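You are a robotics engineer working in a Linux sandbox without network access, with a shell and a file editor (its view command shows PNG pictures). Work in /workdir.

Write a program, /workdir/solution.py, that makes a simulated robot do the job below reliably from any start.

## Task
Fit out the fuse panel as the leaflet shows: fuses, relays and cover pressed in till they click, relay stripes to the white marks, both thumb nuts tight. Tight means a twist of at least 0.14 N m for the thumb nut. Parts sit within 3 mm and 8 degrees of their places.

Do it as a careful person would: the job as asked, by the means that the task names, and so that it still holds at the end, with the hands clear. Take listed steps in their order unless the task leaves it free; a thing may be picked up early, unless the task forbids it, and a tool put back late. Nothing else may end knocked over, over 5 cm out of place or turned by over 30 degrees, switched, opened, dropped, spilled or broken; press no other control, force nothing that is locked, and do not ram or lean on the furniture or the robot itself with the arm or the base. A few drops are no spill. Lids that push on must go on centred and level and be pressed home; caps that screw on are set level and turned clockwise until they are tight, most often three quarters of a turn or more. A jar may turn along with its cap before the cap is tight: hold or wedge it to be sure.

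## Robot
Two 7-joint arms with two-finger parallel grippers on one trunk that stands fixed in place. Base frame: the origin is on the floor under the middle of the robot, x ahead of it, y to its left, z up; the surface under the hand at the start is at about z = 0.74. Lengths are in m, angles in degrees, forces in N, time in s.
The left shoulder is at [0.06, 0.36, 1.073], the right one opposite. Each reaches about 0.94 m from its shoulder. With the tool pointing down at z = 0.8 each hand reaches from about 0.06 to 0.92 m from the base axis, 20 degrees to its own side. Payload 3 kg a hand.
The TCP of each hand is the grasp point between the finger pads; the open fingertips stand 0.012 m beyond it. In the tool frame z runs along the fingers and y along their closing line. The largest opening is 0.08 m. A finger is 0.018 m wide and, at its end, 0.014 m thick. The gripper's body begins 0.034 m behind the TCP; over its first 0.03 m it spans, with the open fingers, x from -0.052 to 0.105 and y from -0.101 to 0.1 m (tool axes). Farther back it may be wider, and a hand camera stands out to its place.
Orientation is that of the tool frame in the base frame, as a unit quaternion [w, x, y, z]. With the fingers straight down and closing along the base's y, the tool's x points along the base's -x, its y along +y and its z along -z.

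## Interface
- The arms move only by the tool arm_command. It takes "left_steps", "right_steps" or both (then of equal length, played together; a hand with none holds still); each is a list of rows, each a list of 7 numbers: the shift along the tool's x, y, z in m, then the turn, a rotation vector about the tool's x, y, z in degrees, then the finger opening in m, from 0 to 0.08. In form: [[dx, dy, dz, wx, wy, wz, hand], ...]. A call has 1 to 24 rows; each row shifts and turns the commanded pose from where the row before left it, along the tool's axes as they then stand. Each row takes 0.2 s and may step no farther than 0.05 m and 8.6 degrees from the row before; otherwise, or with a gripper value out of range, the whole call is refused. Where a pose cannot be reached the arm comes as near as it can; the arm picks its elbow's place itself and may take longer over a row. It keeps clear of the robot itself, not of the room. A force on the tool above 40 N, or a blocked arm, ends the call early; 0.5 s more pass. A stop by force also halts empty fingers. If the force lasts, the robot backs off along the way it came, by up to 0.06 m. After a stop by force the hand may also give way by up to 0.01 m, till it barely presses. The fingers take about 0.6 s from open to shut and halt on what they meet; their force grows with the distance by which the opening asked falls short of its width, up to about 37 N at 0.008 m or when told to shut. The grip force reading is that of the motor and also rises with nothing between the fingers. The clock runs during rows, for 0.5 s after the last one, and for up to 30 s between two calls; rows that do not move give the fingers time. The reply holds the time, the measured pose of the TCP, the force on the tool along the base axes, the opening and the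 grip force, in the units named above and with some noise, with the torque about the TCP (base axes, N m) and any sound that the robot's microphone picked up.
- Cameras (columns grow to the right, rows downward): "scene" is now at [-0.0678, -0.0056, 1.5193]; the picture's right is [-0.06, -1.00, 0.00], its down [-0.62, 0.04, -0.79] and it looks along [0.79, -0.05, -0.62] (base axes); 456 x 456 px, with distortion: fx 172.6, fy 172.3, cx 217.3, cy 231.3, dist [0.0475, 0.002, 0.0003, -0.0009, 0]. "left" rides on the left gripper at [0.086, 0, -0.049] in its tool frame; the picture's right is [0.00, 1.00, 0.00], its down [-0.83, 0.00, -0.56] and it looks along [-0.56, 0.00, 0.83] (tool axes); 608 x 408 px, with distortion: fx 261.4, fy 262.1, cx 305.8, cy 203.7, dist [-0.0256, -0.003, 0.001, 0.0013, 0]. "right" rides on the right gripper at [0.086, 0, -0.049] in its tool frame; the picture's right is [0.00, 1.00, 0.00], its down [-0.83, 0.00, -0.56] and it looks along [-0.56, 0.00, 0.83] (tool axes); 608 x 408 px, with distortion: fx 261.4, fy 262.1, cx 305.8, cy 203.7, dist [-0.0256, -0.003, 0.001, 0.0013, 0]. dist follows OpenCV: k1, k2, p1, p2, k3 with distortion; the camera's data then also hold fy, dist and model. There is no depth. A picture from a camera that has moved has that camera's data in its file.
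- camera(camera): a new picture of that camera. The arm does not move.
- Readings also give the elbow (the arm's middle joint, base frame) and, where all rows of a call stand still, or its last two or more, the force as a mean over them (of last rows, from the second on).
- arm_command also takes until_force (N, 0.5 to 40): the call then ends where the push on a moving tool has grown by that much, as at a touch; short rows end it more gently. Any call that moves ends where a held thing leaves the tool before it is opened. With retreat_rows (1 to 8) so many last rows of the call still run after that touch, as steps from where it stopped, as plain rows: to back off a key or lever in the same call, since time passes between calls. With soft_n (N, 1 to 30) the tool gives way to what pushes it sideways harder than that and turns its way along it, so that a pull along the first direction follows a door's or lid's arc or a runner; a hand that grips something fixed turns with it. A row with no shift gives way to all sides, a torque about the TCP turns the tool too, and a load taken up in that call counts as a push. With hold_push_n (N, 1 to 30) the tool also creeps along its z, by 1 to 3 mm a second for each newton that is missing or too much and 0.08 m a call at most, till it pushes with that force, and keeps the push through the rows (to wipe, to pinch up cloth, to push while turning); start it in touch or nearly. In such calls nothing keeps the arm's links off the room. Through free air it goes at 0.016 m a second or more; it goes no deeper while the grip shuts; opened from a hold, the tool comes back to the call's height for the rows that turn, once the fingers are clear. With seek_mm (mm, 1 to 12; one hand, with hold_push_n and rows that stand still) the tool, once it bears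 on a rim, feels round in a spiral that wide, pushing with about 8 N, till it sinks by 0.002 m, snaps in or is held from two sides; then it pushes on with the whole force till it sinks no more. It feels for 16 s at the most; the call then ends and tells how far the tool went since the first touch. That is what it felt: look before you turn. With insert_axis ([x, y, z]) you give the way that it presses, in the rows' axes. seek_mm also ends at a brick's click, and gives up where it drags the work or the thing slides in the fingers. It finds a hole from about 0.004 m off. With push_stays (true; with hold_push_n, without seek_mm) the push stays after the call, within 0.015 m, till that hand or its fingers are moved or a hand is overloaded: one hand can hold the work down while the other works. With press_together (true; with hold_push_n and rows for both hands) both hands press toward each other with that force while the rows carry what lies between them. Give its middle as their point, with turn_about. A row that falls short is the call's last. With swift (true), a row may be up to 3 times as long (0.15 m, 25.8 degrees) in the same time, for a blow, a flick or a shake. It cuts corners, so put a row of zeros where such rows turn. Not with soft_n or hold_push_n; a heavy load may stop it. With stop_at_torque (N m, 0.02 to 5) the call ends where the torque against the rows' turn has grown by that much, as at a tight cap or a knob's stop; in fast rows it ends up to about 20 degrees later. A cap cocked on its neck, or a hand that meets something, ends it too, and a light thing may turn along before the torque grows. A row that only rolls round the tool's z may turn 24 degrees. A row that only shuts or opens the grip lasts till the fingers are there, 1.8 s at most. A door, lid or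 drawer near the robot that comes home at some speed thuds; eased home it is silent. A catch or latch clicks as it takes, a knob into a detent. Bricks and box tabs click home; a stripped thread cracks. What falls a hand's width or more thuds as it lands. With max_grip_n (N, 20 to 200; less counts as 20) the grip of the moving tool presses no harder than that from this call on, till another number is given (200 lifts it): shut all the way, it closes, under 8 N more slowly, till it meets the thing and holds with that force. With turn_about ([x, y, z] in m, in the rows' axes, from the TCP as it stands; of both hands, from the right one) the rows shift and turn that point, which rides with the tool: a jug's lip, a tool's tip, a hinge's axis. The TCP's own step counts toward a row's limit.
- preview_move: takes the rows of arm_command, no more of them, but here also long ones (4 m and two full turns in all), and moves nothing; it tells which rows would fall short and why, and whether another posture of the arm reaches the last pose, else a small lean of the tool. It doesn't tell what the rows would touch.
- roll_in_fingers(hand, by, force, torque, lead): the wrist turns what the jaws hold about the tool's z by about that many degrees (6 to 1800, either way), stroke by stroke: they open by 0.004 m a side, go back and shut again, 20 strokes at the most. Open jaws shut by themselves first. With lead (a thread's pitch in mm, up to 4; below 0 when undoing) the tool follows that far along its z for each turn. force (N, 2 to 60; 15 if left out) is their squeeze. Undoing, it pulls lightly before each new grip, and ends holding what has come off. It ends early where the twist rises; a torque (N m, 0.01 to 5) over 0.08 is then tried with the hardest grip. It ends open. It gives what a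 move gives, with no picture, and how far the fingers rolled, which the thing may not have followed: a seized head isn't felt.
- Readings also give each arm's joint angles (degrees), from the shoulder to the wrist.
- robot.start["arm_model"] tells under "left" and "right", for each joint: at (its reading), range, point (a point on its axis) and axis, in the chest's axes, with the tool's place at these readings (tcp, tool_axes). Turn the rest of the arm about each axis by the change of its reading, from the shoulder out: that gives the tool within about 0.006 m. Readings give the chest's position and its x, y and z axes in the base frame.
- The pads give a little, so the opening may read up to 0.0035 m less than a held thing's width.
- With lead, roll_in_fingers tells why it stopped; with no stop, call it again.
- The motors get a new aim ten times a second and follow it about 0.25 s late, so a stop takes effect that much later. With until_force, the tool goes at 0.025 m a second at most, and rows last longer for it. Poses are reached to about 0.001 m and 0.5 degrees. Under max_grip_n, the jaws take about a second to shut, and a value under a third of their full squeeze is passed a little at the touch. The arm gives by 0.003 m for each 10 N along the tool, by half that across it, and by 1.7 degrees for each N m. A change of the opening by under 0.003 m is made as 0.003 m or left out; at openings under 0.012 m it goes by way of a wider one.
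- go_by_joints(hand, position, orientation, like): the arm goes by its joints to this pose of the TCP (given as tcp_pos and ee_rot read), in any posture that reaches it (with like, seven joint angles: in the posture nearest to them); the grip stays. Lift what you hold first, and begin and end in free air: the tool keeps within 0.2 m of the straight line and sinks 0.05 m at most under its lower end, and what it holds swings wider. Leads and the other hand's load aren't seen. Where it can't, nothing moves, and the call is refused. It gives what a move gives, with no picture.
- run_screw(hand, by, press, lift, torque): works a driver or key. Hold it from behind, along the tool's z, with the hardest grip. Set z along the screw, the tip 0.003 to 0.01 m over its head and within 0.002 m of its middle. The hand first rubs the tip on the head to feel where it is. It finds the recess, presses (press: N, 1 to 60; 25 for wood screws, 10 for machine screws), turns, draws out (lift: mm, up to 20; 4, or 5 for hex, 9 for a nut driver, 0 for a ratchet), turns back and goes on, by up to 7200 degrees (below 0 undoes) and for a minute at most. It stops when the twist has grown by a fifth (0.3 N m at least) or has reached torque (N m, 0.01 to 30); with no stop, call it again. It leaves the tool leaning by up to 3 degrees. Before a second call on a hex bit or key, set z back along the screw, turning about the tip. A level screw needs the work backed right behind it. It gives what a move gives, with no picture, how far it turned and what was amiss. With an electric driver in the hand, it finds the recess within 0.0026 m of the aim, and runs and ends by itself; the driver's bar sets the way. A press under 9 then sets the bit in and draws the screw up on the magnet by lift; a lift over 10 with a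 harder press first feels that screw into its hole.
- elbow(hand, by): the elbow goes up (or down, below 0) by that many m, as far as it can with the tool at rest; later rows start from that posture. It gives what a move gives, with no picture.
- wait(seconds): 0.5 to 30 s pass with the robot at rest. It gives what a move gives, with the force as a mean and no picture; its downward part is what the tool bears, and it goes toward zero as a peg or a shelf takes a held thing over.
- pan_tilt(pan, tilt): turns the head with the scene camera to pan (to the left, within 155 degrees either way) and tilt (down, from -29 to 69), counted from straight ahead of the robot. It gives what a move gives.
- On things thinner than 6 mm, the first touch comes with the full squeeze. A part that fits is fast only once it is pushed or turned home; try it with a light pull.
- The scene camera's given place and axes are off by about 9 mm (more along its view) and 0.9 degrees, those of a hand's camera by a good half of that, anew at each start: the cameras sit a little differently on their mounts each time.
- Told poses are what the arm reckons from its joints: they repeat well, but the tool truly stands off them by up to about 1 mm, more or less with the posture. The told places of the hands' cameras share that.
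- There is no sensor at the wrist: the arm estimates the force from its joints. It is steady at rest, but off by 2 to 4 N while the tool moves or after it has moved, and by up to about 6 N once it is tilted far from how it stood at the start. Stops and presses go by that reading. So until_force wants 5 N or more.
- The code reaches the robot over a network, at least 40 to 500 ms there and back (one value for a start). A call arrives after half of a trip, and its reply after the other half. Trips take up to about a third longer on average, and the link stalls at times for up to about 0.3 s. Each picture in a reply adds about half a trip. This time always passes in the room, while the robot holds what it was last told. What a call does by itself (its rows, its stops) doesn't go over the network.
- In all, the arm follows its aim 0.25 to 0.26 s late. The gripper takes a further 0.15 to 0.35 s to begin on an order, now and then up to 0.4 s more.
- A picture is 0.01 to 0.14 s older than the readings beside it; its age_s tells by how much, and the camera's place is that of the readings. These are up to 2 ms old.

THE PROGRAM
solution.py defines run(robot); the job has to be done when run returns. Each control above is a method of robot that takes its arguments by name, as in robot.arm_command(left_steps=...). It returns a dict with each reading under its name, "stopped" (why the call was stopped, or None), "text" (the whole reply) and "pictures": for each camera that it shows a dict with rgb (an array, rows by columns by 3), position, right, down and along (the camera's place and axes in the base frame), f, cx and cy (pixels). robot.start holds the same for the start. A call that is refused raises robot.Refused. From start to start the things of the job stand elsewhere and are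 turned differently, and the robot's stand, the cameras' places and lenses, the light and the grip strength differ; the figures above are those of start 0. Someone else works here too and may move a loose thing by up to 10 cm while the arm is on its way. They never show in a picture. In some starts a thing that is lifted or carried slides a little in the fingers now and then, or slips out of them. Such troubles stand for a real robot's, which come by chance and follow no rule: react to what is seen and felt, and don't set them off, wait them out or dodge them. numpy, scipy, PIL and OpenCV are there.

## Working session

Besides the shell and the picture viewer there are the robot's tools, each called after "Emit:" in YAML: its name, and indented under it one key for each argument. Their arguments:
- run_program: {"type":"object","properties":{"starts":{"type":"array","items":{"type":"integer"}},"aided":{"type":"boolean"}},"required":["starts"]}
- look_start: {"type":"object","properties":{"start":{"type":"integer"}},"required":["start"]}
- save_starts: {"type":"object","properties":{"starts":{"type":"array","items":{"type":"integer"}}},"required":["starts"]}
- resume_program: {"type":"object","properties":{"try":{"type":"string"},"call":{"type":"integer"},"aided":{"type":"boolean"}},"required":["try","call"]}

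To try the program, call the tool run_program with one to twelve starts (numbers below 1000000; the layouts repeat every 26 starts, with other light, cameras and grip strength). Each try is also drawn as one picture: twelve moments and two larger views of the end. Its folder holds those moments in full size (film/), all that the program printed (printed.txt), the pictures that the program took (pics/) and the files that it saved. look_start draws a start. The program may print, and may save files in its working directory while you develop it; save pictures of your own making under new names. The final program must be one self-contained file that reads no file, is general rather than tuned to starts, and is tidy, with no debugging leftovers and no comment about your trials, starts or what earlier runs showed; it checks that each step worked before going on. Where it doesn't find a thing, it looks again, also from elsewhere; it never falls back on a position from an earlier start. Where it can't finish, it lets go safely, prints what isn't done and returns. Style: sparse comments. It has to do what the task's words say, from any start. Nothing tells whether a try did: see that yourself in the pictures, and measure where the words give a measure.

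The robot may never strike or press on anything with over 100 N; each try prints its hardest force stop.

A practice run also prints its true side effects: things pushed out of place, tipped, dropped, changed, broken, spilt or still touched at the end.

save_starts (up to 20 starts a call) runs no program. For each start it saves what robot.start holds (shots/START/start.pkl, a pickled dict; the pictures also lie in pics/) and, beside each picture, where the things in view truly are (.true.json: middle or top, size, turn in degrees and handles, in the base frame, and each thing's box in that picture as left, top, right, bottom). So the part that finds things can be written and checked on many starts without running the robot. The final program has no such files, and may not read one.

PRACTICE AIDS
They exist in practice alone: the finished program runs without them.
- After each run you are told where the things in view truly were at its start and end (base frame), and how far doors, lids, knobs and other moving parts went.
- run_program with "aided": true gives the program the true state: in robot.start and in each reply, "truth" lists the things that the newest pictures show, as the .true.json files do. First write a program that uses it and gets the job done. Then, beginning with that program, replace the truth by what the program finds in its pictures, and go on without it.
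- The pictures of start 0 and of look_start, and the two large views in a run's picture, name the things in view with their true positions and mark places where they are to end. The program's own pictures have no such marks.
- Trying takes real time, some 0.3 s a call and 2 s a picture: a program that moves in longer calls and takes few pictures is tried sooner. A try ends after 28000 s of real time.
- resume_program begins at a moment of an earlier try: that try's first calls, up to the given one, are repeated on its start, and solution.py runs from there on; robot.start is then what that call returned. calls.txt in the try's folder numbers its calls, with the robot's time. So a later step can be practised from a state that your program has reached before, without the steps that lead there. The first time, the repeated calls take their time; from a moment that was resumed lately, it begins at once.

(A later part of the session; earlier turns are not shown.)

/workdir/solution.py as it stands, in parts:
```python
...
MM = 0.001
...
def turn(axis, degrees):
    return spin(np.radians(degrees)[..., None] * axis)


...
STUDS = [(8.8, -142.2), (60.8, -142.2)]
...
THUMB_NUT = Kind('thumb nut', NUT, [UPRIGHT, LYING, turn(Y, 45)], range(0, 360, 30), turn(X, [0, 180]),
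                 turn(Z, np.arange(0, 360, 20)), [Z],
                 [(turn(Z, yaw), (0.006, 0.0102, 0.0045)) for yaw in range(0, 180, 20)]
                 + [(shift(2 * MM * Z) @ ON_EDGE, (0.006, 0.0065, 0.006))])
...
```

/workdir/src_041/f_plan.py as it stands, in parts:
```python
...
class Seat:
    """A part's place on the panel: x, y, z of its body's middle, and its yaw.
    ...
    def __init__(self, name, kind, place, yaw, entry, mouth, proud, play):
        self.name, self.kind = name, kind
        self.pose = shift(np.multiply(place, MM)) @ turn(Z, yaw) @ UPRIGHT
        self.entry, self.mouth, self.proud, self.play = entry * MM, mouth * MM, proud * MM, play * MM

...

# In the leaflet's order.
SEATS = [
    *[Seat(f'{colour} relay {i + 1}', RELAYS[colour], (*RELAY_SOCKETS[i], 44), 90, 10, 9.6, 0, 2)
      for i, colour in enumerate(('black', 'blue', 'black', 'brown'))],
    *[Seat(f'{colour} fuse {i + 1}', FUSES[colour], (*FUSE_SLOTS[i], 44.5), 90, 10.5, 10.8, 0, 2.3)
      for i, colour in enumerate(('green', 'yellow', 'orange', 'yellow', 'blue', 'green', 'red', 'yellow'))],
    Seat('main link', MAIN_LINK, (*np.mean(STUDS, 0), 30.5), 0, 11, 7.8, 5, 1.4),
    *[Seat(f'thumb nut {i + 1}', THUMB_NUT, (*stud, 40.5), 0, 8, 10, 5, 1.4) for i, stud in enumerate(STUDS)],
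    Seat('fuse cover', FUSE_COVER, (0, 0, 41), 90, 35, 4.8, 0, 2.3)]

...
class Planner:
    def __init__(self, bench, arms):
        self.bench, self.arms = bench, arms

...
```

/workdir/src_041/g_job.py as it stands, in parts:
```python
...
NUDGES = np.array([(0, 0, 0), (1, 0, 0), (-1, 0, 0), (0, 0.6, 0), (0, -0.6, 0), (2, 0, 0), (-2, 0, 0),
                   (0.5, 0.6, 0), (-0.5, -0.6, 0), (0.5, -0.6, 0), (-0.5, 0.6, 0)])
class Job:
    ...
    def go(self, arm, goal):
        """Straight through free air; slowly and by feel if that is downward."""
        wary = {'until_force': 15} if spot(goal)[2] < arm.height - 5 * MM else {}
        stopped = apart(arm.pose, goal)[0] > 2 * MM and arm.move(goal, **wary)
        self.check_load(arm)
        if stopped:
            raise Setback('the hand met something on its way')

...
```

```bash
cd /workdir; cat dev/t42.py; cat dev/t43.py; cat dev/probe_cover.py; ls runs | tail -5; ls runs/$(ls runs | tail -1) | head; grep -n "play\|NUDGES" src/*.py
```

```text
"""number of cover offers, nut calls in unaided runs"""
import sys,json,glob,numpy as np,os
for d in sorted(glob.glob('/workdir/runs/0[2-9][0-9]_start1[0-9][0-9]')):
    run=os.path.basename(d)
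    if not glob.glob(d+'/pics/*.json'): continue
    C=[l.split() for l in open(f'{d}/calls.txt')]; T=[(int(c[0]),float(c[1])) for c in C if c[3]=='camera']
    N=sorted((f for f in glob.glob(f'{d}/pics/*t.json') if not f.split('/')[-1].startswith('000')),key=lambda f:int(f.split('/')[-1].split('_')[0]))
    P=[]
    for f,(c,t) in zip(N,T):
        j=json.load(open(f)); p,al,dn=(np.array(j[k]) for k in('position','along','down')); z=.83*al-.56*dn; x=-.56*al-.83*dn; P.append((c,*(p-.086*x+.049*z),x[1],'left' in f))
    P=np.array(P); last=P[-1]; near=(np.hypot(*(P[:,1:3]-last[1:3]).T)<.012)&(np.abs(P[:,3]-.84)<.004)&(P[:,0]>last[0]-400)
    gaps=np.diff(P[:,0]); nut=[int(g) for g,p in zip(gaps,P) if g>60 and abs(p[3]-.81)<.006]
    print(run[:3],run[9:],'offers',near.sum(),'L' if last[5] else 'R','%+.0f'%last[4],'nuts',nut,end=' | ')
"""aided runs: where the held part truly is just before the first touch, against where it ends"""
from acc import *
import os,re
rows=collections.defaultdict(list); pan=[]
for d in sorted(glob.glob('/workdir/runs/0[2-4][0-9]_start*')):
    run=os.path.basename(d)
    if not os.path.exists(d+'/calls.pkl') or not os.path.exists(d+'/trace.txt'): continue
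    try: cs=calls(run); S,V=load(run)
    except Exception: continue
    if not any('truth' in c for c in cs) or not S: continue
    panel=S[0]['panel']; tp=np.round((spot(panel)[:2]-[.03,.025])/.05)*.05+[.03,.025]; pan.append([*(spot(panel)[:2]-tp)*1e3,heading(panel[:3,0])])
    for l in open(d+'/trace.txt'):
        m=re.match(r'\[(\d+)\] >> (press_in|lay_link|screw_on) (\w+) (.*)',l)
        if not m: continue
        i=int(m[1]); seat=next(s for s in SEATS if s.name==m[4].strip())
        j=next((j for j in range(i,min(i+14,len(cs))) if cs[j]['call']=='arm_command' and cs[j]['args'].get('until_force')==7),None)
        if j is None: continue
        want=np.r_[tp,.74]+spot(seat.pose); t=true_at(cs,j-1,seat.kind.name,want)
        if not t or length((t['centre']-want)[:2])>.006: continue
        ends=[u for c in cs[j+3:j+30] for u in c.get('truth',[]) if u['name']==seat.kind.name and length(np.array(u['centre'])-want)<.008]
        if not ends: continue
        e=min(ends,key=lambda u:u['centre'][2])
        rows[seat.kind.family,m[3]].append([*(np.array(t['centre'])-e['centre'])[:2]*1e3,*(np.array(e['centre'])-want)[:2]*1e3])
pan=np.array(pan); print('panel error',len(pan),pan.mean(0).round(2),pan.std(0).round(2))
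for k in sorted(rows):
    a=np.array(rows[k]); print(k,len(a),'offer-end',a.mean(0)[:2].round(2),'sd',a.std(0)[:2].round(2),'end-model',a.mean(0)[2:].round(2))


def _scan(self, arm, seat):
    bench, st = self.bench, arm.state
    def true():
        t = [t for t in st.get('truth', []) if t['name'] == 'fuse cover']
        return (np.r_[carry(inverse(bench.panel), t[0]['centre']) * 1e3, t[0]['yaw'], t[0]['tilt']].round(1).tolist() if t else None)
    def say(*a):
        with open('scan.txt', 'a') as f:
            print(*a, file=f)
    seating = self.planner.seating(arm, arm.load, seat)
    self.bring(arm, shift((seat.entry + 0.016) * Z) @ seating @ inverse(arm.load.pose))
    say('prior', (spot(arm.load.pose) * 1e3).round(1))
    view = self.measure(arm)
    offset = panel_offset(view, bench.panel, bench.fixtures() + arm.load.boxes.at(view.tool))
    say(arm.side, 'panel', spot(bench.panel).round(4), 'yaw %.2f' % heading(bench.panel[:3, 0]), 'held', (spot(arm.load.pose) * 1e3).round(1), 'm%.2f' % arm.load.merit, 'offset', (offset * 1e3).round(1),
        'toolx', (inverse(bench.panel) @ arm.pose)[:3, 0].round(3), 'believed', (spot(inverse(bench.panel) @ arm.pose @ arm.load.pose) * 1e3).round(1), 'true', true())
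    say('others', [(t['name'], t['centre']) for t in st.get('truth', []) if t['name'] not in KNOWN])
    home = shift(offset) @ seating @ inverse(arm.load.pose)
    arm.settle(shift(0.016 * Z) @ home)
    for d in [(0, 0)] + [(0, y) for y in (1, -1, 2, -2, 3, -3, 4, -4)] + [(x, 0) for x in (1, -1, 2, -2, 3, -3)] + [(0, 0)]:
        goal = shift(bench.panel[:3, :3] @ np.r_[d, 0] * MM) @ home
        arm.move(shift(0.016 * Z) @ goal, step=0.006)
        arm.move(shift(0.015 * Z) @ goal, step=0.006)
        before = true()
        stopped = arm.rise(-0.011, step=0.002, until_force=7)
        say(d, 'stop' if stopped else 'free', 'left %.1f' % (self.way_left(arm, seat) * 1e3), 'F', st[arm.side + '_force'], 'tool', (spot(inverse(bench.panel) @ arm.pose) * 1e3).round(1), 'true', before, true())
        arm.rise(0.012, step=0.004)
    arm.rise(0.04)
    return _press_in(self, arm, seat)
KNOWN = [k.name for k in [*FUSES.values(), *RELAYS.values(), THUMB_NUT, MAIN_LINK, FUSE_COVER]]
_press_in = Job.press_in
Job.press_in = _scan
Job.make_room = lambda self: True
Planner.crowded = lambda self, part: False
042_start139
042_start142
042_start148
042_start149
042_start153
calls.pkl
calls.txt
dev.pkl
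film
film.png
p000.pkl
p001.pkl
p002.pkl
p003.pkl
p004.pkl
src/b_arm.py:108:    def play(self, steps, **options):
src/b_arm.py:126:        return self.play(steps + [np.zeros(6)] * rest, **options)
src/b_arm.py:133:        return self.play([[0, 0, 0, 0, 0, degrees / count]] * count, **options)
src/b_arm.py:151:        self.play([np.zeros(6)], **options)
src/b_arm.py:157:        self.play([np.zeros(6)])
src/f_plan.py:9:    in; proud, where the hand may let go. play: how far off it may be offered. All in mm.
src/f_plan.py:12:    def __init__(self, name, kind, place, yaw, entry, mouth, proud, play):
src/f_plan.py:15:        self.entry, self.mouth, self.proud, self.play = entry * MM, mouth * MM, proud * MM, play * MM
src/g_job.py:19:NUDGES = np.array([(0, 0, 0), (1, 0, 0), (-1, 0, 0), (0, 0.6, 0), (0, -0.6, 0), (2, 0, 0), (-2, 0, 0),
src/g_job.py:303:        for nudge in NUDGES * seat.play:
```

```bash
cd /workdir; cat src/a_head.py src/b_arm.py; sed -n 1,241p src/c_shapes.py
```

```text
"""Fit out the fuse panel: four relays, eight fuses, the main link with its thumb nuts, the cover.

The hand cameras are calibrated on the panel's lettering, and known shapes are matched to their
pictures to find every part. A relay or fuse is picked up as it lies and passed to the other hand,
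which takes it by the head and presses it in.
"""
import collections
import contextlib
import copy
import functools
import itertools

import cv2
import numpy as np
from scipy.optimize import least_squares
from scipy.spatial.transform import Rotation

MM = 0.001
X, Y, Z = np.eye(3)


class Setback(Exception):
    """A step did not work out."""


class Missing(Exception):
    """A part is nowhere to be seen."""


# ---------------------------------------------------------------- poses (4 x 4, also in stacks)

def frame(axes=np.eye(3), origin=(0, 0, 0)):
    axes, origin = np.asarray(axes, float), np.asarray(origin, float)
    pose = np.zeros(np.broadcast_shapes(axes.shape[:-2], origin.shape[:-1]) + (4, 4))
    pose[..., :3, :3], pose[..., :3, 3], pose[..., 3, 3] = axes, origin, 1
    return pose


def shift(offset):
    return frame(origin=offset)


def spin(vector):
    vector = np.asarray(vector, float)
    return frame(Rotation.from_rotvec(vector.reshape(-1, 3)).as_matrix().reshape(vector.shape + (3,)))


def turn(axis, degrees):
    return spin(np.radians(degrees)[..., None] * axis)


def inverse(pose):
    axes = np.swapaxes(pose[..., :3, :3], -1, -2)
    return frame(axes, -(axes @ pose[..., :3, 3:])[..., 0])


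def carry(pose, points):
    points = np.asarray(points, float)
    moved = points @ np.swapaxes(pose[..., :3, :3], -1, -2)
    return moved + (pose[..., :3, 3] if points.ndim == 1 else pose[..., None, :3, 3])


def spot(pose):
    return pose[..., :3, 3]


def rotation_vector(pose):
    return Rotation.from_matrix(pose[..., :3, :3]).as_rotvec()


def heading(vector):
    return np.degrees(np.arctan2(vector[..., 1], vector[..., 0]))


def length(vector):
    return np.linalg.norm(vector, axis=-1)


def unit(vector):
    return vector / np.maximum(length(vector), 1e-9)[..., None]


def degrees_from(cosine):
    return np.degrees(np.arccos(np.clip(cosine, -1, 1)))


def apart(a, b):
    """Distance and angle between two poses."""
    cosine = ((a[..., :3, :3] * b[..., :3, :3]).sum((-1, -2)) - 1) / 2
    return length(spot(a) - spot(b)), degrees_from(cosine)


def downward(yaw=0.0, pitch=0.0):
    """Tool pointing down, its camera facing along yaw; pitch lowers the camera's side."""
    return turn(Z, yaw) @ turn(Y, 180 - np.asarray(pitch))


def grid(*ranges):
    return np.stack(np.meshgrid(*ranges, indexing='ij'), -1).reshape(-1, len(ranges)).astype(float)


def span(half, step):
    return np.arange(-(half // step), half // step + 1) * step


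# ---------------------------------------------------------------- arms

SOUNDS = {'snap': 'click', 'click': 'click', 'pop': 'pop'}


class Chain:
    """Joint model of one arm."""

    EASY = np.radians([10, 30, 0, 110, 0, 50, -45])
    STRAIN = np.array([0.3, 0, 1.0, 0, 0.25, 0, 0.02])

    def __init__(self, start, side):
        model = start['arm_model'][side]
        chest = frame(np.transpose(start['chest axes']), start['chest position'])
        self.zero = np.radians(model['at'])
        self.low, self.high = np.radians(np.array(model['range']) + [8, -8]).T
        self.low[3] = np.radians(40)
        self.axes = unit(np.array(model['axis'])) @ chest[:3, :3].T
        self.points = carry(chest, model['point'])
        self.tool = chest @ spin(rotation_vector(frame(np.transpose(model['tool_axes']))))
        self.tool[:3, 3] = carry(chest, model['tcp'])
        self.skew = np.cross(np.eye(3), self.axes[:, None])
        self.sign, self.refused = np.sign(self.points[1, 1]), []

    def forward(self, q):
        rotation, origin = np.eye(3), np.zeros((len(q), 3))
        axes, points = np.empty((2, len(q), 7, 3))
        angle = (q - self.zero)[..., None, None]
        steps = np.eye(3) + np.sin(angle) * self.skew + (1 - np.cos(angle)) * (self.skew @ self.skew)
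        for i, point in enumerate(self.points):
            axes[:, i], points[:, i] = rotation @ self.axes[i], rotation @ point + origin
            rotation = rotation @ steps[:, i]
            origin = points[:, i] - rotation @ point
        return frame(rotation, origin) @ self.tool, axes, points

    def descend(self, goals, q, rounds=40):
        for i in range(rounds):
            tool, axes, points = self.forward(q)
            miss = np.hstack([3 * (spot(goals) - spot(tool)), rotation_vector(goals @ inverse(tool))])
            slope = np.concatenate([3 * np.cross(axes, spot(tool)[:, None] - points), axes], -1)
            ease = self.STRAIN * (self.EASY - q)
            ease += 3 * (np.maximum(self.low + 0.45 - q, 0) - np.maximum(q - self.high + 0.45, 0))
            ease *= 0.3 * (i < rounds - 8)
            normal = np.swapaxes(slope, 1, 2) @ slope + 0.002 * np.eye(6)
            rest = miss[..., None] - np.swapaxes(slope, 1, 2) @ ease[..., None]
            step = ease + (slope @ np.linalg.solve(normal, rest))[..., 0]
            q = np.clip(q + step / np.maximum(1, np.abs(step).max(1, keepdims=True) / 0.4), self.low, self.high)
        distance, angle = apart(goals, self.forward(q)[0])
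        cramp = np.maximum(0.45 - np.minimum(q - self.low, self.high - q), 0)
        strain = (self.STRAIN * (q - self.EASY) ** 2 + 3 * cramp ** 2).sum(1)
        return q, np.where((distance < MM) & (angle < 0.5), strain, np.inf)

    def solve(self, goals):
        """The easiest posture for each goal and its strain, infinite where out of reach."""
        goals = goals.reshape(-1, 4, 4)
        seeds = np.tile(self.EASY, (len(goals), 2, 1))
        seeds[..., 6] = np.radians([-130, 40])
        q, strain = self.descend(np.repeat(goals, 2, 0), seeds.reshape(-1, 7))
        best = 2 * np.arange(len(goals)) + strain.reshape(-1, 2).argmin(1)
        across = np.maximum(-self.sign * spot(goals)[:, 1] - 0.3 * spot(goals)[:, 0], 0)
        strain = np.where(across < 0.1, strain[best] + (across / 0.06) ** 2, np.inf)
        for pose in self.refused:
            distance, angle = apart(goals, pose)
            strain[(distance < 0.03) & (angle < 35)] = np.inf
        return q[best], strain


class Arm:
    def __init__(self, robot, side, state, sounds):
        self.robot, self.side, self.state, self.sounds = robot, side, state, sounds
        self.sign = 1 if side == 'left' else -1
        self.chain = Chain(robot.start, side)
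        self.camera = Camera(robot.start['pictures'][side], self.pose)
        self.opening = min(self.width, 0.08)
        self.load = None

    @property
    def pose(self):
        w, x, y, z = self.state[self.side + '_ee_rot']
        return frame(Rotation.from_quat([x, y, z, w]).as_matrix(), self.state[self.side + '_tcp_pos'])

    @property
    def height(self):
        return self.state[self.side + '_tcp_pos'][2]

    @property
    def joints(self):
        return np.radians(self.state[self.side + '_joint angles'])

    @property
    def width(self):
        return self.state[self.side + '_grip_width']

    def free_roll(self, joints):
        """How many degrees the wrist can roll back and on, about the tool's z, from that posture."""
        tool, axes, _ = self.chain.forward(joints[None])
        room = np.degrees([joints[6] - self.chain.low[6], self.chain.high[6] - joints[6]]) - 15
        return room if axes[0, 6] @ tool[0, :3, 2] > 0 else room[::-1]

    def note(self, reply):
        """Take in the readings and sounds; why the call stopped early, if it did."""
        self.state.update(reply)
        heard = reply['text'].partition('heard')[2]
        self.sounds.update(sound for word, sound in SOUNDS.items() if word in heard)
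        return reply['stopped']

    def play(self, steps, **options):
        """Run steps in the tool's axes (m, degrees); returns why they stopped early, if they did."""
        rows = [[*map(float, step), float(self.opening)] for step in steps]
        for i in range(0, len(rows), 24):
            try:
                reply = self.robot.arm_command(**{self.side + '_steps': rows[i:i + 24]}, **options)
            except self.robot.Refused as refusal:
                raise Setback('the move was refused') from refusal
            if stopped := self.note(reply):
                return stopped

    def move(self, goal, step=0.03, rest=0, **options):
        """Straight to the goal; returns why it stopped early, if it did."""
        way = inverse(self.pose) @ goal
        twist = rotation_vector(way)
        count = int(max(1, np.ceil(length(spot(way)) / step), np.ceil(np.degrees(length(twist)) / 8)))
        steps = [[*spin(twist * i / count)[:3, :3].T @ spot(way) / count, *np.degrees(twist) / count]
                 for i in range(count)]
        return self.play(steps + [np.zeros(6)] * rest, **options)

    def rise(self, height, **options):
        return self.move(shift(height * Z) @ self.pose, **options)

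    def roll(self, degrees, step, **options):
        count = int(np.ceil(abs(degrees) / step))
        return self.play([[0, 0, 0, 0, 0, degrees / count]] * count, **options)

    def settle(self, goal, **options):
        """Down to the goal in two moves; the second makes up for what the first has missed."""
        halfway = shift(max(self.height - spot(goal)[2], 0) / 2 * Z) @ goal
        return self.move(halfway, step=0.012, **options) or self.move(goal, step=0.006, **options)

    def swing(self, goal, posture):
        x, y, z, w = Rotation.from_matrix(goal[:3, :3]).as_quat().tolist()
        try:
            return not self.note(self.robot.go_by_joints(
                hand=self.side, position=spot(goal).tolist(), orientation=[w, x, y, z],
                like=np.degrees(posture).tolist()))
        except self.robot.Refused:
            return False

    def grip(self, opening, **options):
        self.opening = min(opening, 0.08)
        self.play([np.zeros(6)], **options)

    def holds(self):
        return self.load is not None and abs(self.width + MM - self.load.width) < 4 * MM

    def look(self):
        self.play([np.zeros(6)])
        return View(self.robot.camera(camera=self.side)['pictures'][self.side], self.camera, self.width)

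# ---------------------------------------------------------------- shapes

class Boxes:
    """A set of oriented boxes."""

    def __init__(self, poses=(), halves=()):
        self.poses, self.halves = np.reshape(poses, (-1, 4, 4)), np.reshape(halves, (-1, 1, 3))
        self.back = inverse(self.poses)

    def __add__(self, other):
        return Boxes(np.vstack([self.poses, other.poses]), np.vstack([self.halves, other.halves]))

    def at(self, pose):
        return Boxes(pose @ self.poses, self.halves)

    def near(self, point, radius):
        keep = self.distances(point)[:, 0] < radius
        return Boxes(self.poses[keep], self.halves[keep])

    @staticmethod
    def outside(points, half):
        x, y, z = np.moveaxis(np.abs(points) - half, -1, 0)
        beyond = np.sqrt(np.maximum(x, 0) ** 2 + np.maximum(y, 0) ** 2 + np.maximum(z, 0) ** 2)
        return beyond + np.minimum(np.maximum(np.maximum(x, y), z), 0)

    def distances(self, points):
        return self.outside(carry(self.back, np.reshape(points, (-1, 3))), self.halves)

    def gaps(self, poses, cloud, limit=0.05):
        """For each pose of a cloud of points, its least distance to the boxes, up to the limit."""
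        gaps, middle = np.full(len(poses), limit), cloud.mean(0)
        nearby = self.distances(carry(poses, middle)) < length(cloud - middle).max() + limit
        for back, half, near in zip(self.back, self.halves, nearby):
            gaps[near] = np.minimum(gaps[near], self.outside(carry(back @ poses[near], cloud), half).min(1))
        return gaps

    def clearance(self, points):
        return self.distances(points).min(0, initial=1.0).reshape(np.shape(points)[:-1])

    def hide(self, points, eyes):
        """For each box, which of the points it hides from the eyes."""
        origin = carry(self.back, points)
        ray = carry(self.back, np.reshape(eyes, (-1, 3))) - origin + 1e-12
        first, second = (-self.halves - origin) / ray, (self.halves - origin) / ray
        enter, leave = np.minimum(first, second).max(-1), np.maximum(first, second).min(-1)
        return (enter < leave) & (leave > 0) & (enter < 1)

    def corners(self):
        return carry(self.poses, grid(*[[-1, 1]] * 3) * self.halves)

    def skin(self, pitch):
        """Points along the boxes' edges and over their far faces."""
        clouds = []
        for pose, half in zip(self.poses, self.halves[:, 0]):
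            points = grid(*[np.linspace(-1, 1, int(np.ceil(2 * h / pitch)) + 1) for h in half])
            clouds.append(carry(pose, points[((np.abs(points) == 1).sum(1) > 1) | (points[:, 2] == 1)] * half))
        return np.vstack(clouds)


class Piece:
    """A box or upright cylinder, in mm, with rounded edges and the paint that it shows."""

    def __init__(self, xs, ys, zs, paint=None, radius=0.0, sides=4):
        low, high = np.sort([xs, ys, zs]).T * MM
        self.centre, self.half = (low + high) / 2, (high - low) / 2
        self.paint, self.radius, self.sides = paint, radius * MM, sides

    def edges(self, pitch):
        """Rows of point, normal of one face, normal of the other face, length stood for."""
        half = self.half - self.radius
        angle = (np.arange(self.sides) + 0.5) * 2 * np.pi / self.sides
        ring = np.c_[np.cos(angle), np.sin(angle), 0 * angle] * half / np.cos(np.pi / self.sides)
        normals = unit(np.cross(np.roll(ring, -1, 0) - ring, Z))
        rows = []
        for i, corner in enumerate(ring):
            lines = [(corner - half * Z, corner + half * Z, normals[i], normals[i - 1])]
            lines += [(corner + half * up, ring[(i + 1) % self.sides] + half * up, normals[i], up) for up in (Z, -Z)]
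            for a, b, one, other in lines:
                count = int(np.ceil(length(b - a) / pitch)) if length(b - a) > 1.2 * MM else 0
                rows += [[*self.centre + a + (b - a) * (k + 0.5) / count, *one, *other, length(b - a) / count]
                         for k in range(count)]
        return np.array(rows)

    def faces(self):
        """Rows of point, normal, area stood for."""
        rows = []
        for axis, side in itertools.product(range(3), (1, -1)):
            normal, across = side * np.eye(3)[axis], np.delete(np.eye(3) * self.half, axis, 0)
            area = 4 * length(across).prod()
            if self.paint and length(across).min() > MM:
                spots = grid(*[[-0.6, 0, 0.6] if length(a) > 6 * MM else [-0.4, 0.4] for a in across]) @ across
                spots *= 1 if self.sides == 4 or axis == 2 else 0.4
                rows += [[*self.centre + normal * self.half + p, *normal, area / len(spots)] for p in spots]
        return np.reshape(rows, (-1, 7))


class Shape:
    """Pieces that make a thing; the first is its body."""

    def __init__(self, *pieces, pitch=4.0):
        self.pieces = pieces
        self.boxes = boxes_of(pieces)
        edges = [p.edges(pitch * MM) for p in pieces]
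        self.owner = np.repeat(np.arange(len(pieces)), [len(e) for e in edges])
        self.points, self.one, self.other, size = np.split(np.vstack(edges), [3, 6, 9], 1)
        self.size, self.radius = size[:, 0], np.array([p.radius for p in pieces])[self.owner]
        self.corners = self.boxes.corners().reshape(-1, 3)
        faces = [p.faces() for p in pieces]
        self.face_owner = np.repeat(np.arange(len(pieces)), [len(f) for f in faces])
        self.face_points, self.face_normals, self.areas = np.split(np.vstack(faces), [3, 6], 1)
        self.paints = np.array([p.paint or '' for p in pieces])

    def surface(self, poses, eye):
        """Visible face samples of all poses: pose index, sample index, point, area as seen."""
        eyes = carry(inverse(poses), eye)
        facing = (unit(eyes[:, None] - self.face_points) * self.face_normals).sum(-1)
        k, f = np.nonzero(facing > 0.15)
        shown = ~self.boxes.hide(self.face_points[f] + 0.02 * MM * self.face_normals[f], eyes[k]).any(0)
        k, f = k[shown], f[shown]
        return k, f, carry(poses, self.face_points)[k, f], self.areas[f, 0] * facing[k, f]

    def outline(self, poses, eye):
        """Visible contour samples of all poses: pose index, sample index, point, outward normal."""
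        eyes = carry(inverse(poses), eye)
        rays = eyes[:, None] - self.points
        k, e = np.nonzero((rays * self.one).sum(-1) * (rays * self.other).sum(-1) < 0)
        normal = unit(np.cross(np.cross(self.one[e], self.other[e]), rays[k, e]))
        normal *= np.sign((normal * (self.one + self.other)[e]).sum(-1, keepdims=True))
        point = self.points[e] + self.radius[e, None] * normal
        hidden = self.boxes.hide(point + 0.3 * MM * (normal + unit(rays[k, e])), eyes[k])
        hidden[self.owner[e], np.arange(len(e))] = False
        k, e, point, normal = (a[~hidden.any(0)] for a in (k, e, point, normal))
        axes = poses[k, :3, :3]
        return k, e, (axes @ point[..., None])[..., 0] + spot(poses)[k], (axes @ normal[..., None])[..., 0]


def about(centre, size):
    return centre - size / 2, centre + size / 2


def pads(opening):
    """The finger pads, by their outer, lower and far edges; the inner ones are grooved."""
    inner = opening / MM / 2
    shape = Shape(*[Piece((-8.75, 8.75), (s * inner, s * (inner + 9.3)), (-5.4, 9.6), 'black') for s in (1, -1)],
                  pitch=1.5)
    x, y, z = np.abs(shape.points.T) / MM - [[0], [inner], [0]]
    shape.size *= (x > 8.7) & ((y > 2) & (y < 8) | (y > 9.2) & (z < 7))
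    return shape


def boxes_of(pieces):
    return Boxes([shift(p.centre) for p in pieces], [p.half for p in pieces])


def finger_boxes(opening, layers=((9, 0, 14, -5.5, 10), (9.5, 8, 19, -12, -5.5), (10, 12, 25, -19, -12),
                                  (11, 3, 27, -34, -19))):
    return boxes_of([Piece((-x, x), side * (opening / MM / 2 + np.array([a, b])), (top, bottom))
                     for side in (1, -1) for x, a, b, top, bottom in layers])


def cable(width, course):
    """Boxes along a course of x, y and height, in mm."""
    starts, ends = np.array(course[:-1]) * MM, np.array(course[1:]) * MM
    poses = shift((starts + ends) / 2 * [1, 1, 0]) @ turn(Z, heading(ends - starts))
    return Boxes(poses, np.c_[length(ends - starts) / 2, np.full(len(ends), width * MM / 2), (starts + ends)[:, 2] / 2])


def finger_tips(opening):
    return finger_boxes(opening, [(9, 0, 14, 11.9, 12)])


HAND = boxes_of([Piece((-32, 32), (-101, 101), (-105, -34)), Piece((-52, -32), (-12, 12), (-66, -34)),
                 Piece((32, 105), (-25, 25), (-80, -34))])
WRIST = boxes_of([Piece((-55, 55), (-55, 55), (-280, -105))])

# The panel's frame: on the table under the middle of the fuse block, x away from the robot.
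PLATE_TOP = 18
FUSE_SLOTS = [(0, 77 - 22 * i) for i in range(8)]
RELAY_SOCKETS = [(77.2, 77.7 - 50 * i) for i in range(4)]
STUDS = [(8.8, -142.2), (60.8, -142.2)]
PANEL = Shape(
    Piece((-46, 109.5), (-169.5, 109), (0, PLATE_TOP)), Piece((-8, 78), (-156.5, -128), (18, 29), 'red'),
    Piece((-19, 19), (-92, 92), (18, 32)),
    *[Piece(about(x, 30), about(y, 30), (18, 30)) for x, y in RELAY_SOCKETS],
    *[Piece(about(x, 6), about(y, 6), (29, 40)) for x, y in STUDS],
    *[Piece(about(x, 21), ys, (0, 5)) for x in (-22, 84) for ys in ((109, 126), (-187, -169))],
    Piece((139, 168), (93, 132), (0, 16)))
PANEL_MARKS = [PANEL.pieces[1], Piece((-24, 19), (-92, 92), (18, 32), 'black'),
               Piece((57, 92), (-87, 93), (18, 30), 'black')]
LOOM = (cable(11, [(153.5, 93, 10), (154, 0, 9), (152, -45, 8), (143, -90, 8)])
        + cable(7, [(145, -90, 8), (135, -123, 10), (124, -139, 12), (110, -143, 12)])
        + cable(6, [(139, -85, 8), (128, -103, 11), (110, -111, 12)])
        + cable(34, [(110, 15, 11), (132, 13, 11)]) + cable(22, [(132, 11, 8), (148, -6, 8)]))
# Lettering on the plate: centre of its ink, half height and half width of a window around it.
LABELS = np.array(
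    [(-34.8, y, 8, 11) for y in (76.75, 54.85, 32.55, 10.75, -10.95, -33.45, -55.2, -77.45)]
    + [(52.75, 77.9, 7, 20), (52.45, 27.8, 7, 20), (52.45, -22.45, 7, 17), (52.45, -73.0, 7, 20),
       (-24.6, -141.75, 6, 23.5)]) * MM
LABEL_SPOTS = np.c_[LABELS[:, :2], np.full(len(LABELS), PLATE_TOP * MM)]


# Parts have their origin in the body's middle and z pointing the way they go in.
def fuse_shape(colour):
    shape = Shape(Piece((-4, 4), (-14, 14), (-11, 11), colour, 1.4),
                  Piece((-4.5, 4.5), (-14.5, 14.5), (-11, -8), colour, 0.9),
                  *[Piece((-0.5, 0.5), about(y, 8), (11, 22.8)) for y in (8.4, -8.4)])
    shape.size *= np.choose(shape.owner, [1, 0.5 * (shape.points[:, 2] < -9.2 * MM), 2, 2])
    shape.areas[shape.face_owner == 1] *= 0.3
    return shape


def relay_shape(colour):
    blades = [Piece(about(x, 1), about(y, 6.3), (12, 24), 'blade') for x, y in ((6.7, 0), (-6.7, 6.4), (-6.7, -6.4))]
    return Shape(Piece((-13, 13), (-13, 13), (-12.1, 12.1), colour, 1.2), *blades,
                 Piece((6.5, 11), (-11, 11), (-12.45, -12.4), 'white'))


def hole(x, diameter, z, paint=None):
    return Piece(about(x, diameter), about(0, diameter), about(z, 0.1), paint, sides=8)


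NUT = Shape(Piece((-10.2, 10.2), (-10.2, 10.2), (-4.5, 4.5), 'brass', 0.6, 20),
            Piece((-7, 7), (-7, 7), (4.5, 8.5), 'brass', sides=12),
            hole(0, 6.6, -4.55, 'black'), hole(0, 6.6, 8.55, 'black'))
NUT.areas *= np.choose(NUT.face_owner, [1, 0.8, 2, 2])[:, None]
LINK = Shape(Piece((-38, 38), (-10, 10), (-1.4, 1.4), 'copper'), hole(26, 7.5, -1.45), hole(-26, 7.5, -1.45))
GLASS = Shape(Piece((-96.5, 96.5), (-22.5, 22.5), (-20, 20), 'glass'), pitch=10)
COVER = Shape(*GLASS.pieces, *[Piece(about(0, size), about(y, 0.1), zs, 'glossy black') for y in (22.9, -22.9)
                               for size, zs in ((60, (-15.5, -3)), (193, (18.3, 20)))], pitch=8)
COVER.areas[COVER.face_owner > 0] *= 3
COVER.size[np.isin(COVER.owner, [2, 4])] *= 0.5
FUSE_RACK = Shape(Piece((-56, 56), (-82, 82), (0, 4), 'wood'),
                  *[Piece(about(x, 39), (-79, 79), (4, 18)) for x in (32, -32)], pitch=12)
RELAY_RACK = Shape(Piece((-56, 56), (-55, 55), (0, 4), 'wood'),
                   *[Piece(about(x, 31), about(y, 30), (4, 17)) for x, y in grid([-32, 32], [-30, 30])], pitch=10)
LINK_REST = Shape(Piece((-50, 50), (-16, 16), (0, 4), 'wood'), Piece((-47, 47), (-7, 7), (4, 14)), pitch=8)

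SLOPE = turn(Y, 31)
LEAFLET = boxes_of([Piece((-2, 30), (-211, 211), (0, 315))]).at(SLOPE) + boxes_of(
    [Piece((x, 198), (-211, 211), (0, z)) for x, z in ((0, 8), (60, 100), (120, 200))])
```

```bash
cd /workdir; for d in runs/042_*; do echo $d; cut -c1-150 $d/scan.txt | sed -n '1,20p' | awk '{print $1,$2,$3,$4,$5}' | tr '\n' ';' | cut -c1-900; echo; done
python3 - <<'E'
import re
p='src/f_plan.py'; s=open(p).read()
s=s.replace("""    in; proud, where the hand may let go. play: how far off it may be offered. All in mm.
""","""    in; proud, where the hand may let go. nudges: offsets of the tool to try in turn. All in mm.
""")
s=s.replace("def __init__(self, name, kind, place, yaw, entry, mouth, proud, play):","def __init__(self, name, kind, place, yaw, entry, mouth, proud, nudges):")
s=s.replace("self.entry, self.mouth, self.proud, self.play = entry * MM, mouth * MM, proud * MM, play * MM","self.entry, self.mouth, self.proud, self.nudges = entry * MM, mouth * MM, proud * MM, nudges * MM")
s=s.replace("""# In the leaflet's order.
""","""NUDGES = np.array([(0, 0, 0), (1, 0, 0), (-1, 0, 0), (0, 0.6, 0), (0, -0.6, 0), (2, 0, 0), (-2, 0, 0),
                   (0.5, 0.6, 0), (-0.5, -0.6, 0), (0.5, -0.6, 0), (-0.5, 0.6, 0)])
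COVER_NUDGES = np.array([(0, 0, 0), (0, 0.8, 0), (0, -0.8, 0), (0.5, 1.6, 0), (-0.5, -1.6, 0), (2.2, 0, 0),
                         (-2.2, 0, 0), (2, 0.9, 0), (-2, -0.9, 0), (2, -0.9, 0), (-2, 0.9, 0)])
# In the leaflet's order.
""")
s=s.replace("90, 10, 9.6, 0, 2)","90, 10, 9.6, 0, 2 * NUDGES)").replace("90, 10.5, 10.8, 0, 2.3)","90, 10.5, 10.8, 0, 2.3 * NUDGES)")
s=s.replace("0, 11, 7.8, 5, 1.4),","0, 11, 7.8, 5, 1.4 * NUDGES),")
s=s.replace("""    *[Seat(f'thumb nut {i + 1}', THUMB_NUT, (*stud, 40.5), 0, 8, 10, 5, 1.4) for i, stud in enumerate(STUDS)],""","""    *[Seat(f'thumb nut {i + 1}', THUMB_NUT, (*stud, 40.5), 0, 8, 10, 5, 1.4 * NUDGES) for i, stud in enumerate(STUDS)],""")
s=s.replace("FUSE_COVER, (0, 0, 41), 90, 35, 4.8, 0, 2.3)]","FUSE_COVER, (0.6, -0.3, 41), 90, 35, 4.8, 0, COVER_NUDGES)]")
open(p,'w').write(s)
p='src/g_job.py'; s=open(p).read()
s=s.replace("""NUDGES = np.array([(0, 0, 0), (1, 0, 0), (-1, 0, 0), (0, 0.6, 0), (0, -0.6, 0), (2, 0, 0), (-2, 0, 0),
                   (0.5, 0.6, 0), (-0.5, -0.6, 0), (0.5, -0.6, 0), (-0.5, 0.6, 0)])
""","")
s=s.replace("for nudge in NUDGES * seat.play:","for nudge in seat.nudges:")
open(p,'w').write(s)
E
cat src/*.py > solution.py; diff final_041.py solution.py; awk 'length>120{print FILENAME": "FNR}' solution.py; dev/py -c "import sys; sys.path.insert(0,'/workdir'); import solution as s; print(s.SEATS[-1].nudges*1e3, s.SEATS[0].nudges[1])"
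```

```text
runs/042_start137
prior [-22.6 0. 6.9] ;right panel [0.6289 0.0262 0.7401];others []   ;(0, 0) stop left 12.9;(0, 1) free left 4.9;(0, -1) free left 4.1;(0, 2) stop left 7.6;(0, -2) free left 4.1;(0, 3) free left 7.1;(0, -3) free left 6.7;(0, 4) stop left 12.7;(0, -4) stop left 11.9;(1, 0) free left 3.8;(-1, 0) stop left 11.9;(2, 0) stop left 12.6;(-2, 0) stop left 12.7;(3, 0) stop left 12.9;(-3, 0) stop left 12.8;(0, 0) stop left 12.5;

runs/042_start139
prior [-21.7 0. 8.3] ;left panel [0.6289 0.0754 0.7404];others []   ;(0, 0) stop left 12.4;(0, 1) stop left 12.0;(0, -1) stop left 12.2;(0, 2) free left 5.4;(0, -2) stop left 11.9;(0, 3) stop left 12.0;(0, -3) stop left 12.1;(0, 4) free left 6.7;(0, -4) stop left 13.1;(1, 0) free left 4.0;(-1, 0) stop left 12.9;(2, 0) stop left 12.1;(-2, 0) stop left 11.7;(3, 0) stop left 11.6;(-3, 0) stop left 11.6;(0, 0) stop left 11.9;

runs/042_start142
prior [-22.3 0. 8.7] ;left panel [0.6791 0.0252 0.7401];others [('fuse holder', [0.695, 0.285,;(0, 0) stop left 12.2;(0, 1) free left 4.4;(0, -1) free left 3.7;(0, 2) stop left 11.8;(0, -2) free left 4.2;(0, 3) stop left 12.5;(0, -3) stop left 12.4;(0, 4) free left 6.3;(0, -4) stop left 12.0;(1, 0) free left 3.7;(-1, 0) stop left 12.1;(2, 0) free left 3.9;(-2, 0) stop left 12.1;(3, 0) stop left 12.0;(-3, 0) stop left 12.2;(0, 0) free left 4.1;

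runs/042_start148
prior [-22.8 0. 28.7] ;left panel [0.6302 0.1257 0.7401];others []   ;(0, 0) free left 3.6;(0, 1) free left 4.7;(0, -1) free left 3.5;(0, 2) free left 3.6;(0, -2) free left 4.5;(0, 3) stop left 12.1;(0, -3) free left 4.6;(0, 4) free left 5.0;(0, -4) stop left 7.5;(1, 0) free left 4.3;(-1, 0) stop left 14.3;(2, 0) stop left 13.4;(-2, 0) stop left 13.7;(3, 0) stop left 13.1;(-3, 0) stop left 13.8;(0, 0) free left 4.2;

runs/042_start149
prior [-22.2 0. 8.4] ;left panel [0.6292 0.0249 0.7392];others []   ;(0, 0) free left 4.4;(0, 1) stop left 12.6;(0, -1) free left 5.0;(0, 2) free left 4.5;(0, -2) stop left 12.6;(0, 3) stop left 12.3;(0, -3) stop left 13.0;(0, 4) free left 6.6;(0, -4) stop left 13.0;(1, 0) free left 3.4;(-1, 0) stop left 12.6;(2, 0) stop left 12.5;(-2, 0) stop left 12.9;(3, 0) stop left 12.6;(-3, 0) stop left 12.5;(0, 0) free left 4.1;

runs/042_start153
prior [-21.3 0. 8.8] ;left panel [0.629 0.0753 0.7403];others [('fuse holder', [0.645, 0.335,;(0, 0) free left 3.7;(0, 1) free left 4.5;(0, -1) free left 4.8;(0, 2) free left 4.7;(0, -2) stop left 11.9;(0, 3) stop left 11.8;(0, -3) stop left 12.4;(0, 4) free left 5.8;(0, -4) stop left 11.7;(1, 0) stop left 12.1;(-1, 0) stop left 12.1;(2, 0) stop left 12.1;(-2, 0) stop left 12.0;(3, 0) stop left 12.1;(-3, 0) stop left 11.8;(0, 0) stop left 11.9;

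1190c1190
<     in; proud, where the hand may let go. play: how far off it may be offered. All in mm.
---
>     in; proud, where the hand may let go. nudges: offsets of the tool to try in turn. All in mm.
1193c1193
<     def __init__(self, name, kind, place, yaw, entry, mouth, proud, play):
---
>     def __init__(self, name, kind, place, yaw, entry, mouth, proud, nudges):
1196c1196
<         self.entry, self.mouth, self.proud, self.play = entry * MM, mouth * MM, proud * MM, play * MM
---
>         self.entry, self.mouth, self.proud, self.nudges = entry * MM, mouth * MM, proud * MM, nudges * MM
1205a1206,1209
> NUDGES = np.array([(0, 0, 0), (1, 0, 0), (-1, 0, 0), (0, 0.6, 0), (0, -0.6, 0), (2, 0, 0), (-2, 0, 0),
>                    (0.5, 0.6, 0), (-0.5, -0.6, 0), (0.5, -0.6, 0), (-0.5, 0.6, 0)])
> COVER_NUDGES = np.array([(0, 0, 0), (0, 0.8, 0), (0, -0.8, 0), (0.5, 1.6, 0), (-0.5, -1.6, 0), (2.2, 0, 0),
>                          (-2.2, 0, 0), (2, 0.9, 0), (-2, -0.9, 0), (2, -0.9, 0), (-2, 0.9, 0)])
1208c1212
<     *[Seat(f'{colour} relay {i + 1}', RELAYS[colour], (*RELAY_SOCKETS[i], 44), 90, 10, 9.6, 0, 2)
---
>     *[Seat(f'{colour} relay {i + 1}', RELAYS[colour], (*RELAY_SOCKETS[i], 44), 90, 10, 9.6, 0, 2 * NUDGES)
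1210c1214
<     *[Seat(f'{colour} fuse {i + 1}', FUSES[colour], (*FUSE_SLOTS[i], 44.5), 90, 10.5, 10.8, 0, 2.3)
---
>     *[Seat(f'{colour} fuse {i + 1}', FUSES[colour], (*FUSE_SLOTS[i], 44.5), 90, 10.5, 10.8, 0, 2.3 * NUDGES)
1212,1214c1216,1218
<     Seat('main link', MAIN_LINK, (*np.mean(STUDS, 0), 30.5), 0, 11, 7.8, 5, 1.4),
<     *[Seat(f'thumb nut {i + 1}', THUMB_NUT, (*stud, 40.5), 0, 8, 10, 5, 1.4) for i, stud in enumerate(STUDS)],
<     Seat('fuse cover', FUSE_COVER, (0, 0, 41), 90, 35, 4.8, 0, 2.3)]
---
>     Seat('main link', MAIN_LINK, (*np.mean(STUDS, 0), 30.5), 0, 11, 7.8, 5, 1.4 * NUDGES),
>     *[Seat(f'thumb nut {i + 1}', THUMB_NUT, (*stud, 40.5), 0, 8, 10, 5, 1.4 * NUDGES) for i, stud in enumerate(STUDS)],
>     Seat('fuse cover', FUSE_COVER, (0.6, -0.3, 41), 90, 35, 4.8, 0, COVER_NUDGES)]
1564,1565d1567
< NUDGES = np.array([(0, 0, 0), (1, 0, 0), (-1, 0, 0), (0, 0.6, 0), (0, -0.6, 0), (2, 0, 0), (-2, 0, 0),
<                    (0.5, 0.6, 0), (-0.5, -0.6, 0), (0.5, -0.6, 0), (-0.5, 0.6, 0)])
1848c1850
<         for nudge in NUDGES * seat.play:
---
>         for nudge in seat.nudges:
[[ 0.   0.   0. ]
 [ 0.   0.8  0. ]
 [ 0.  -0.8  0. ]
 [ 0.5  1.6  0. ]
 [-0.5 -1.6  0. ]
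 [ 2.2  0.   0. ]
 [-2.2  0.   0. ]
 [ 2.   0.9  0. ]
 [-2.  -0.9  0. ]
 [ 2.  -0.9  0. ]
 [-2.   0.9  0. ]] [0.002 0.    0.   ]
```

```bash
cd /workdir; cp solution.py final_043.py; cp -r src src_043
```

```text
(no output)
```

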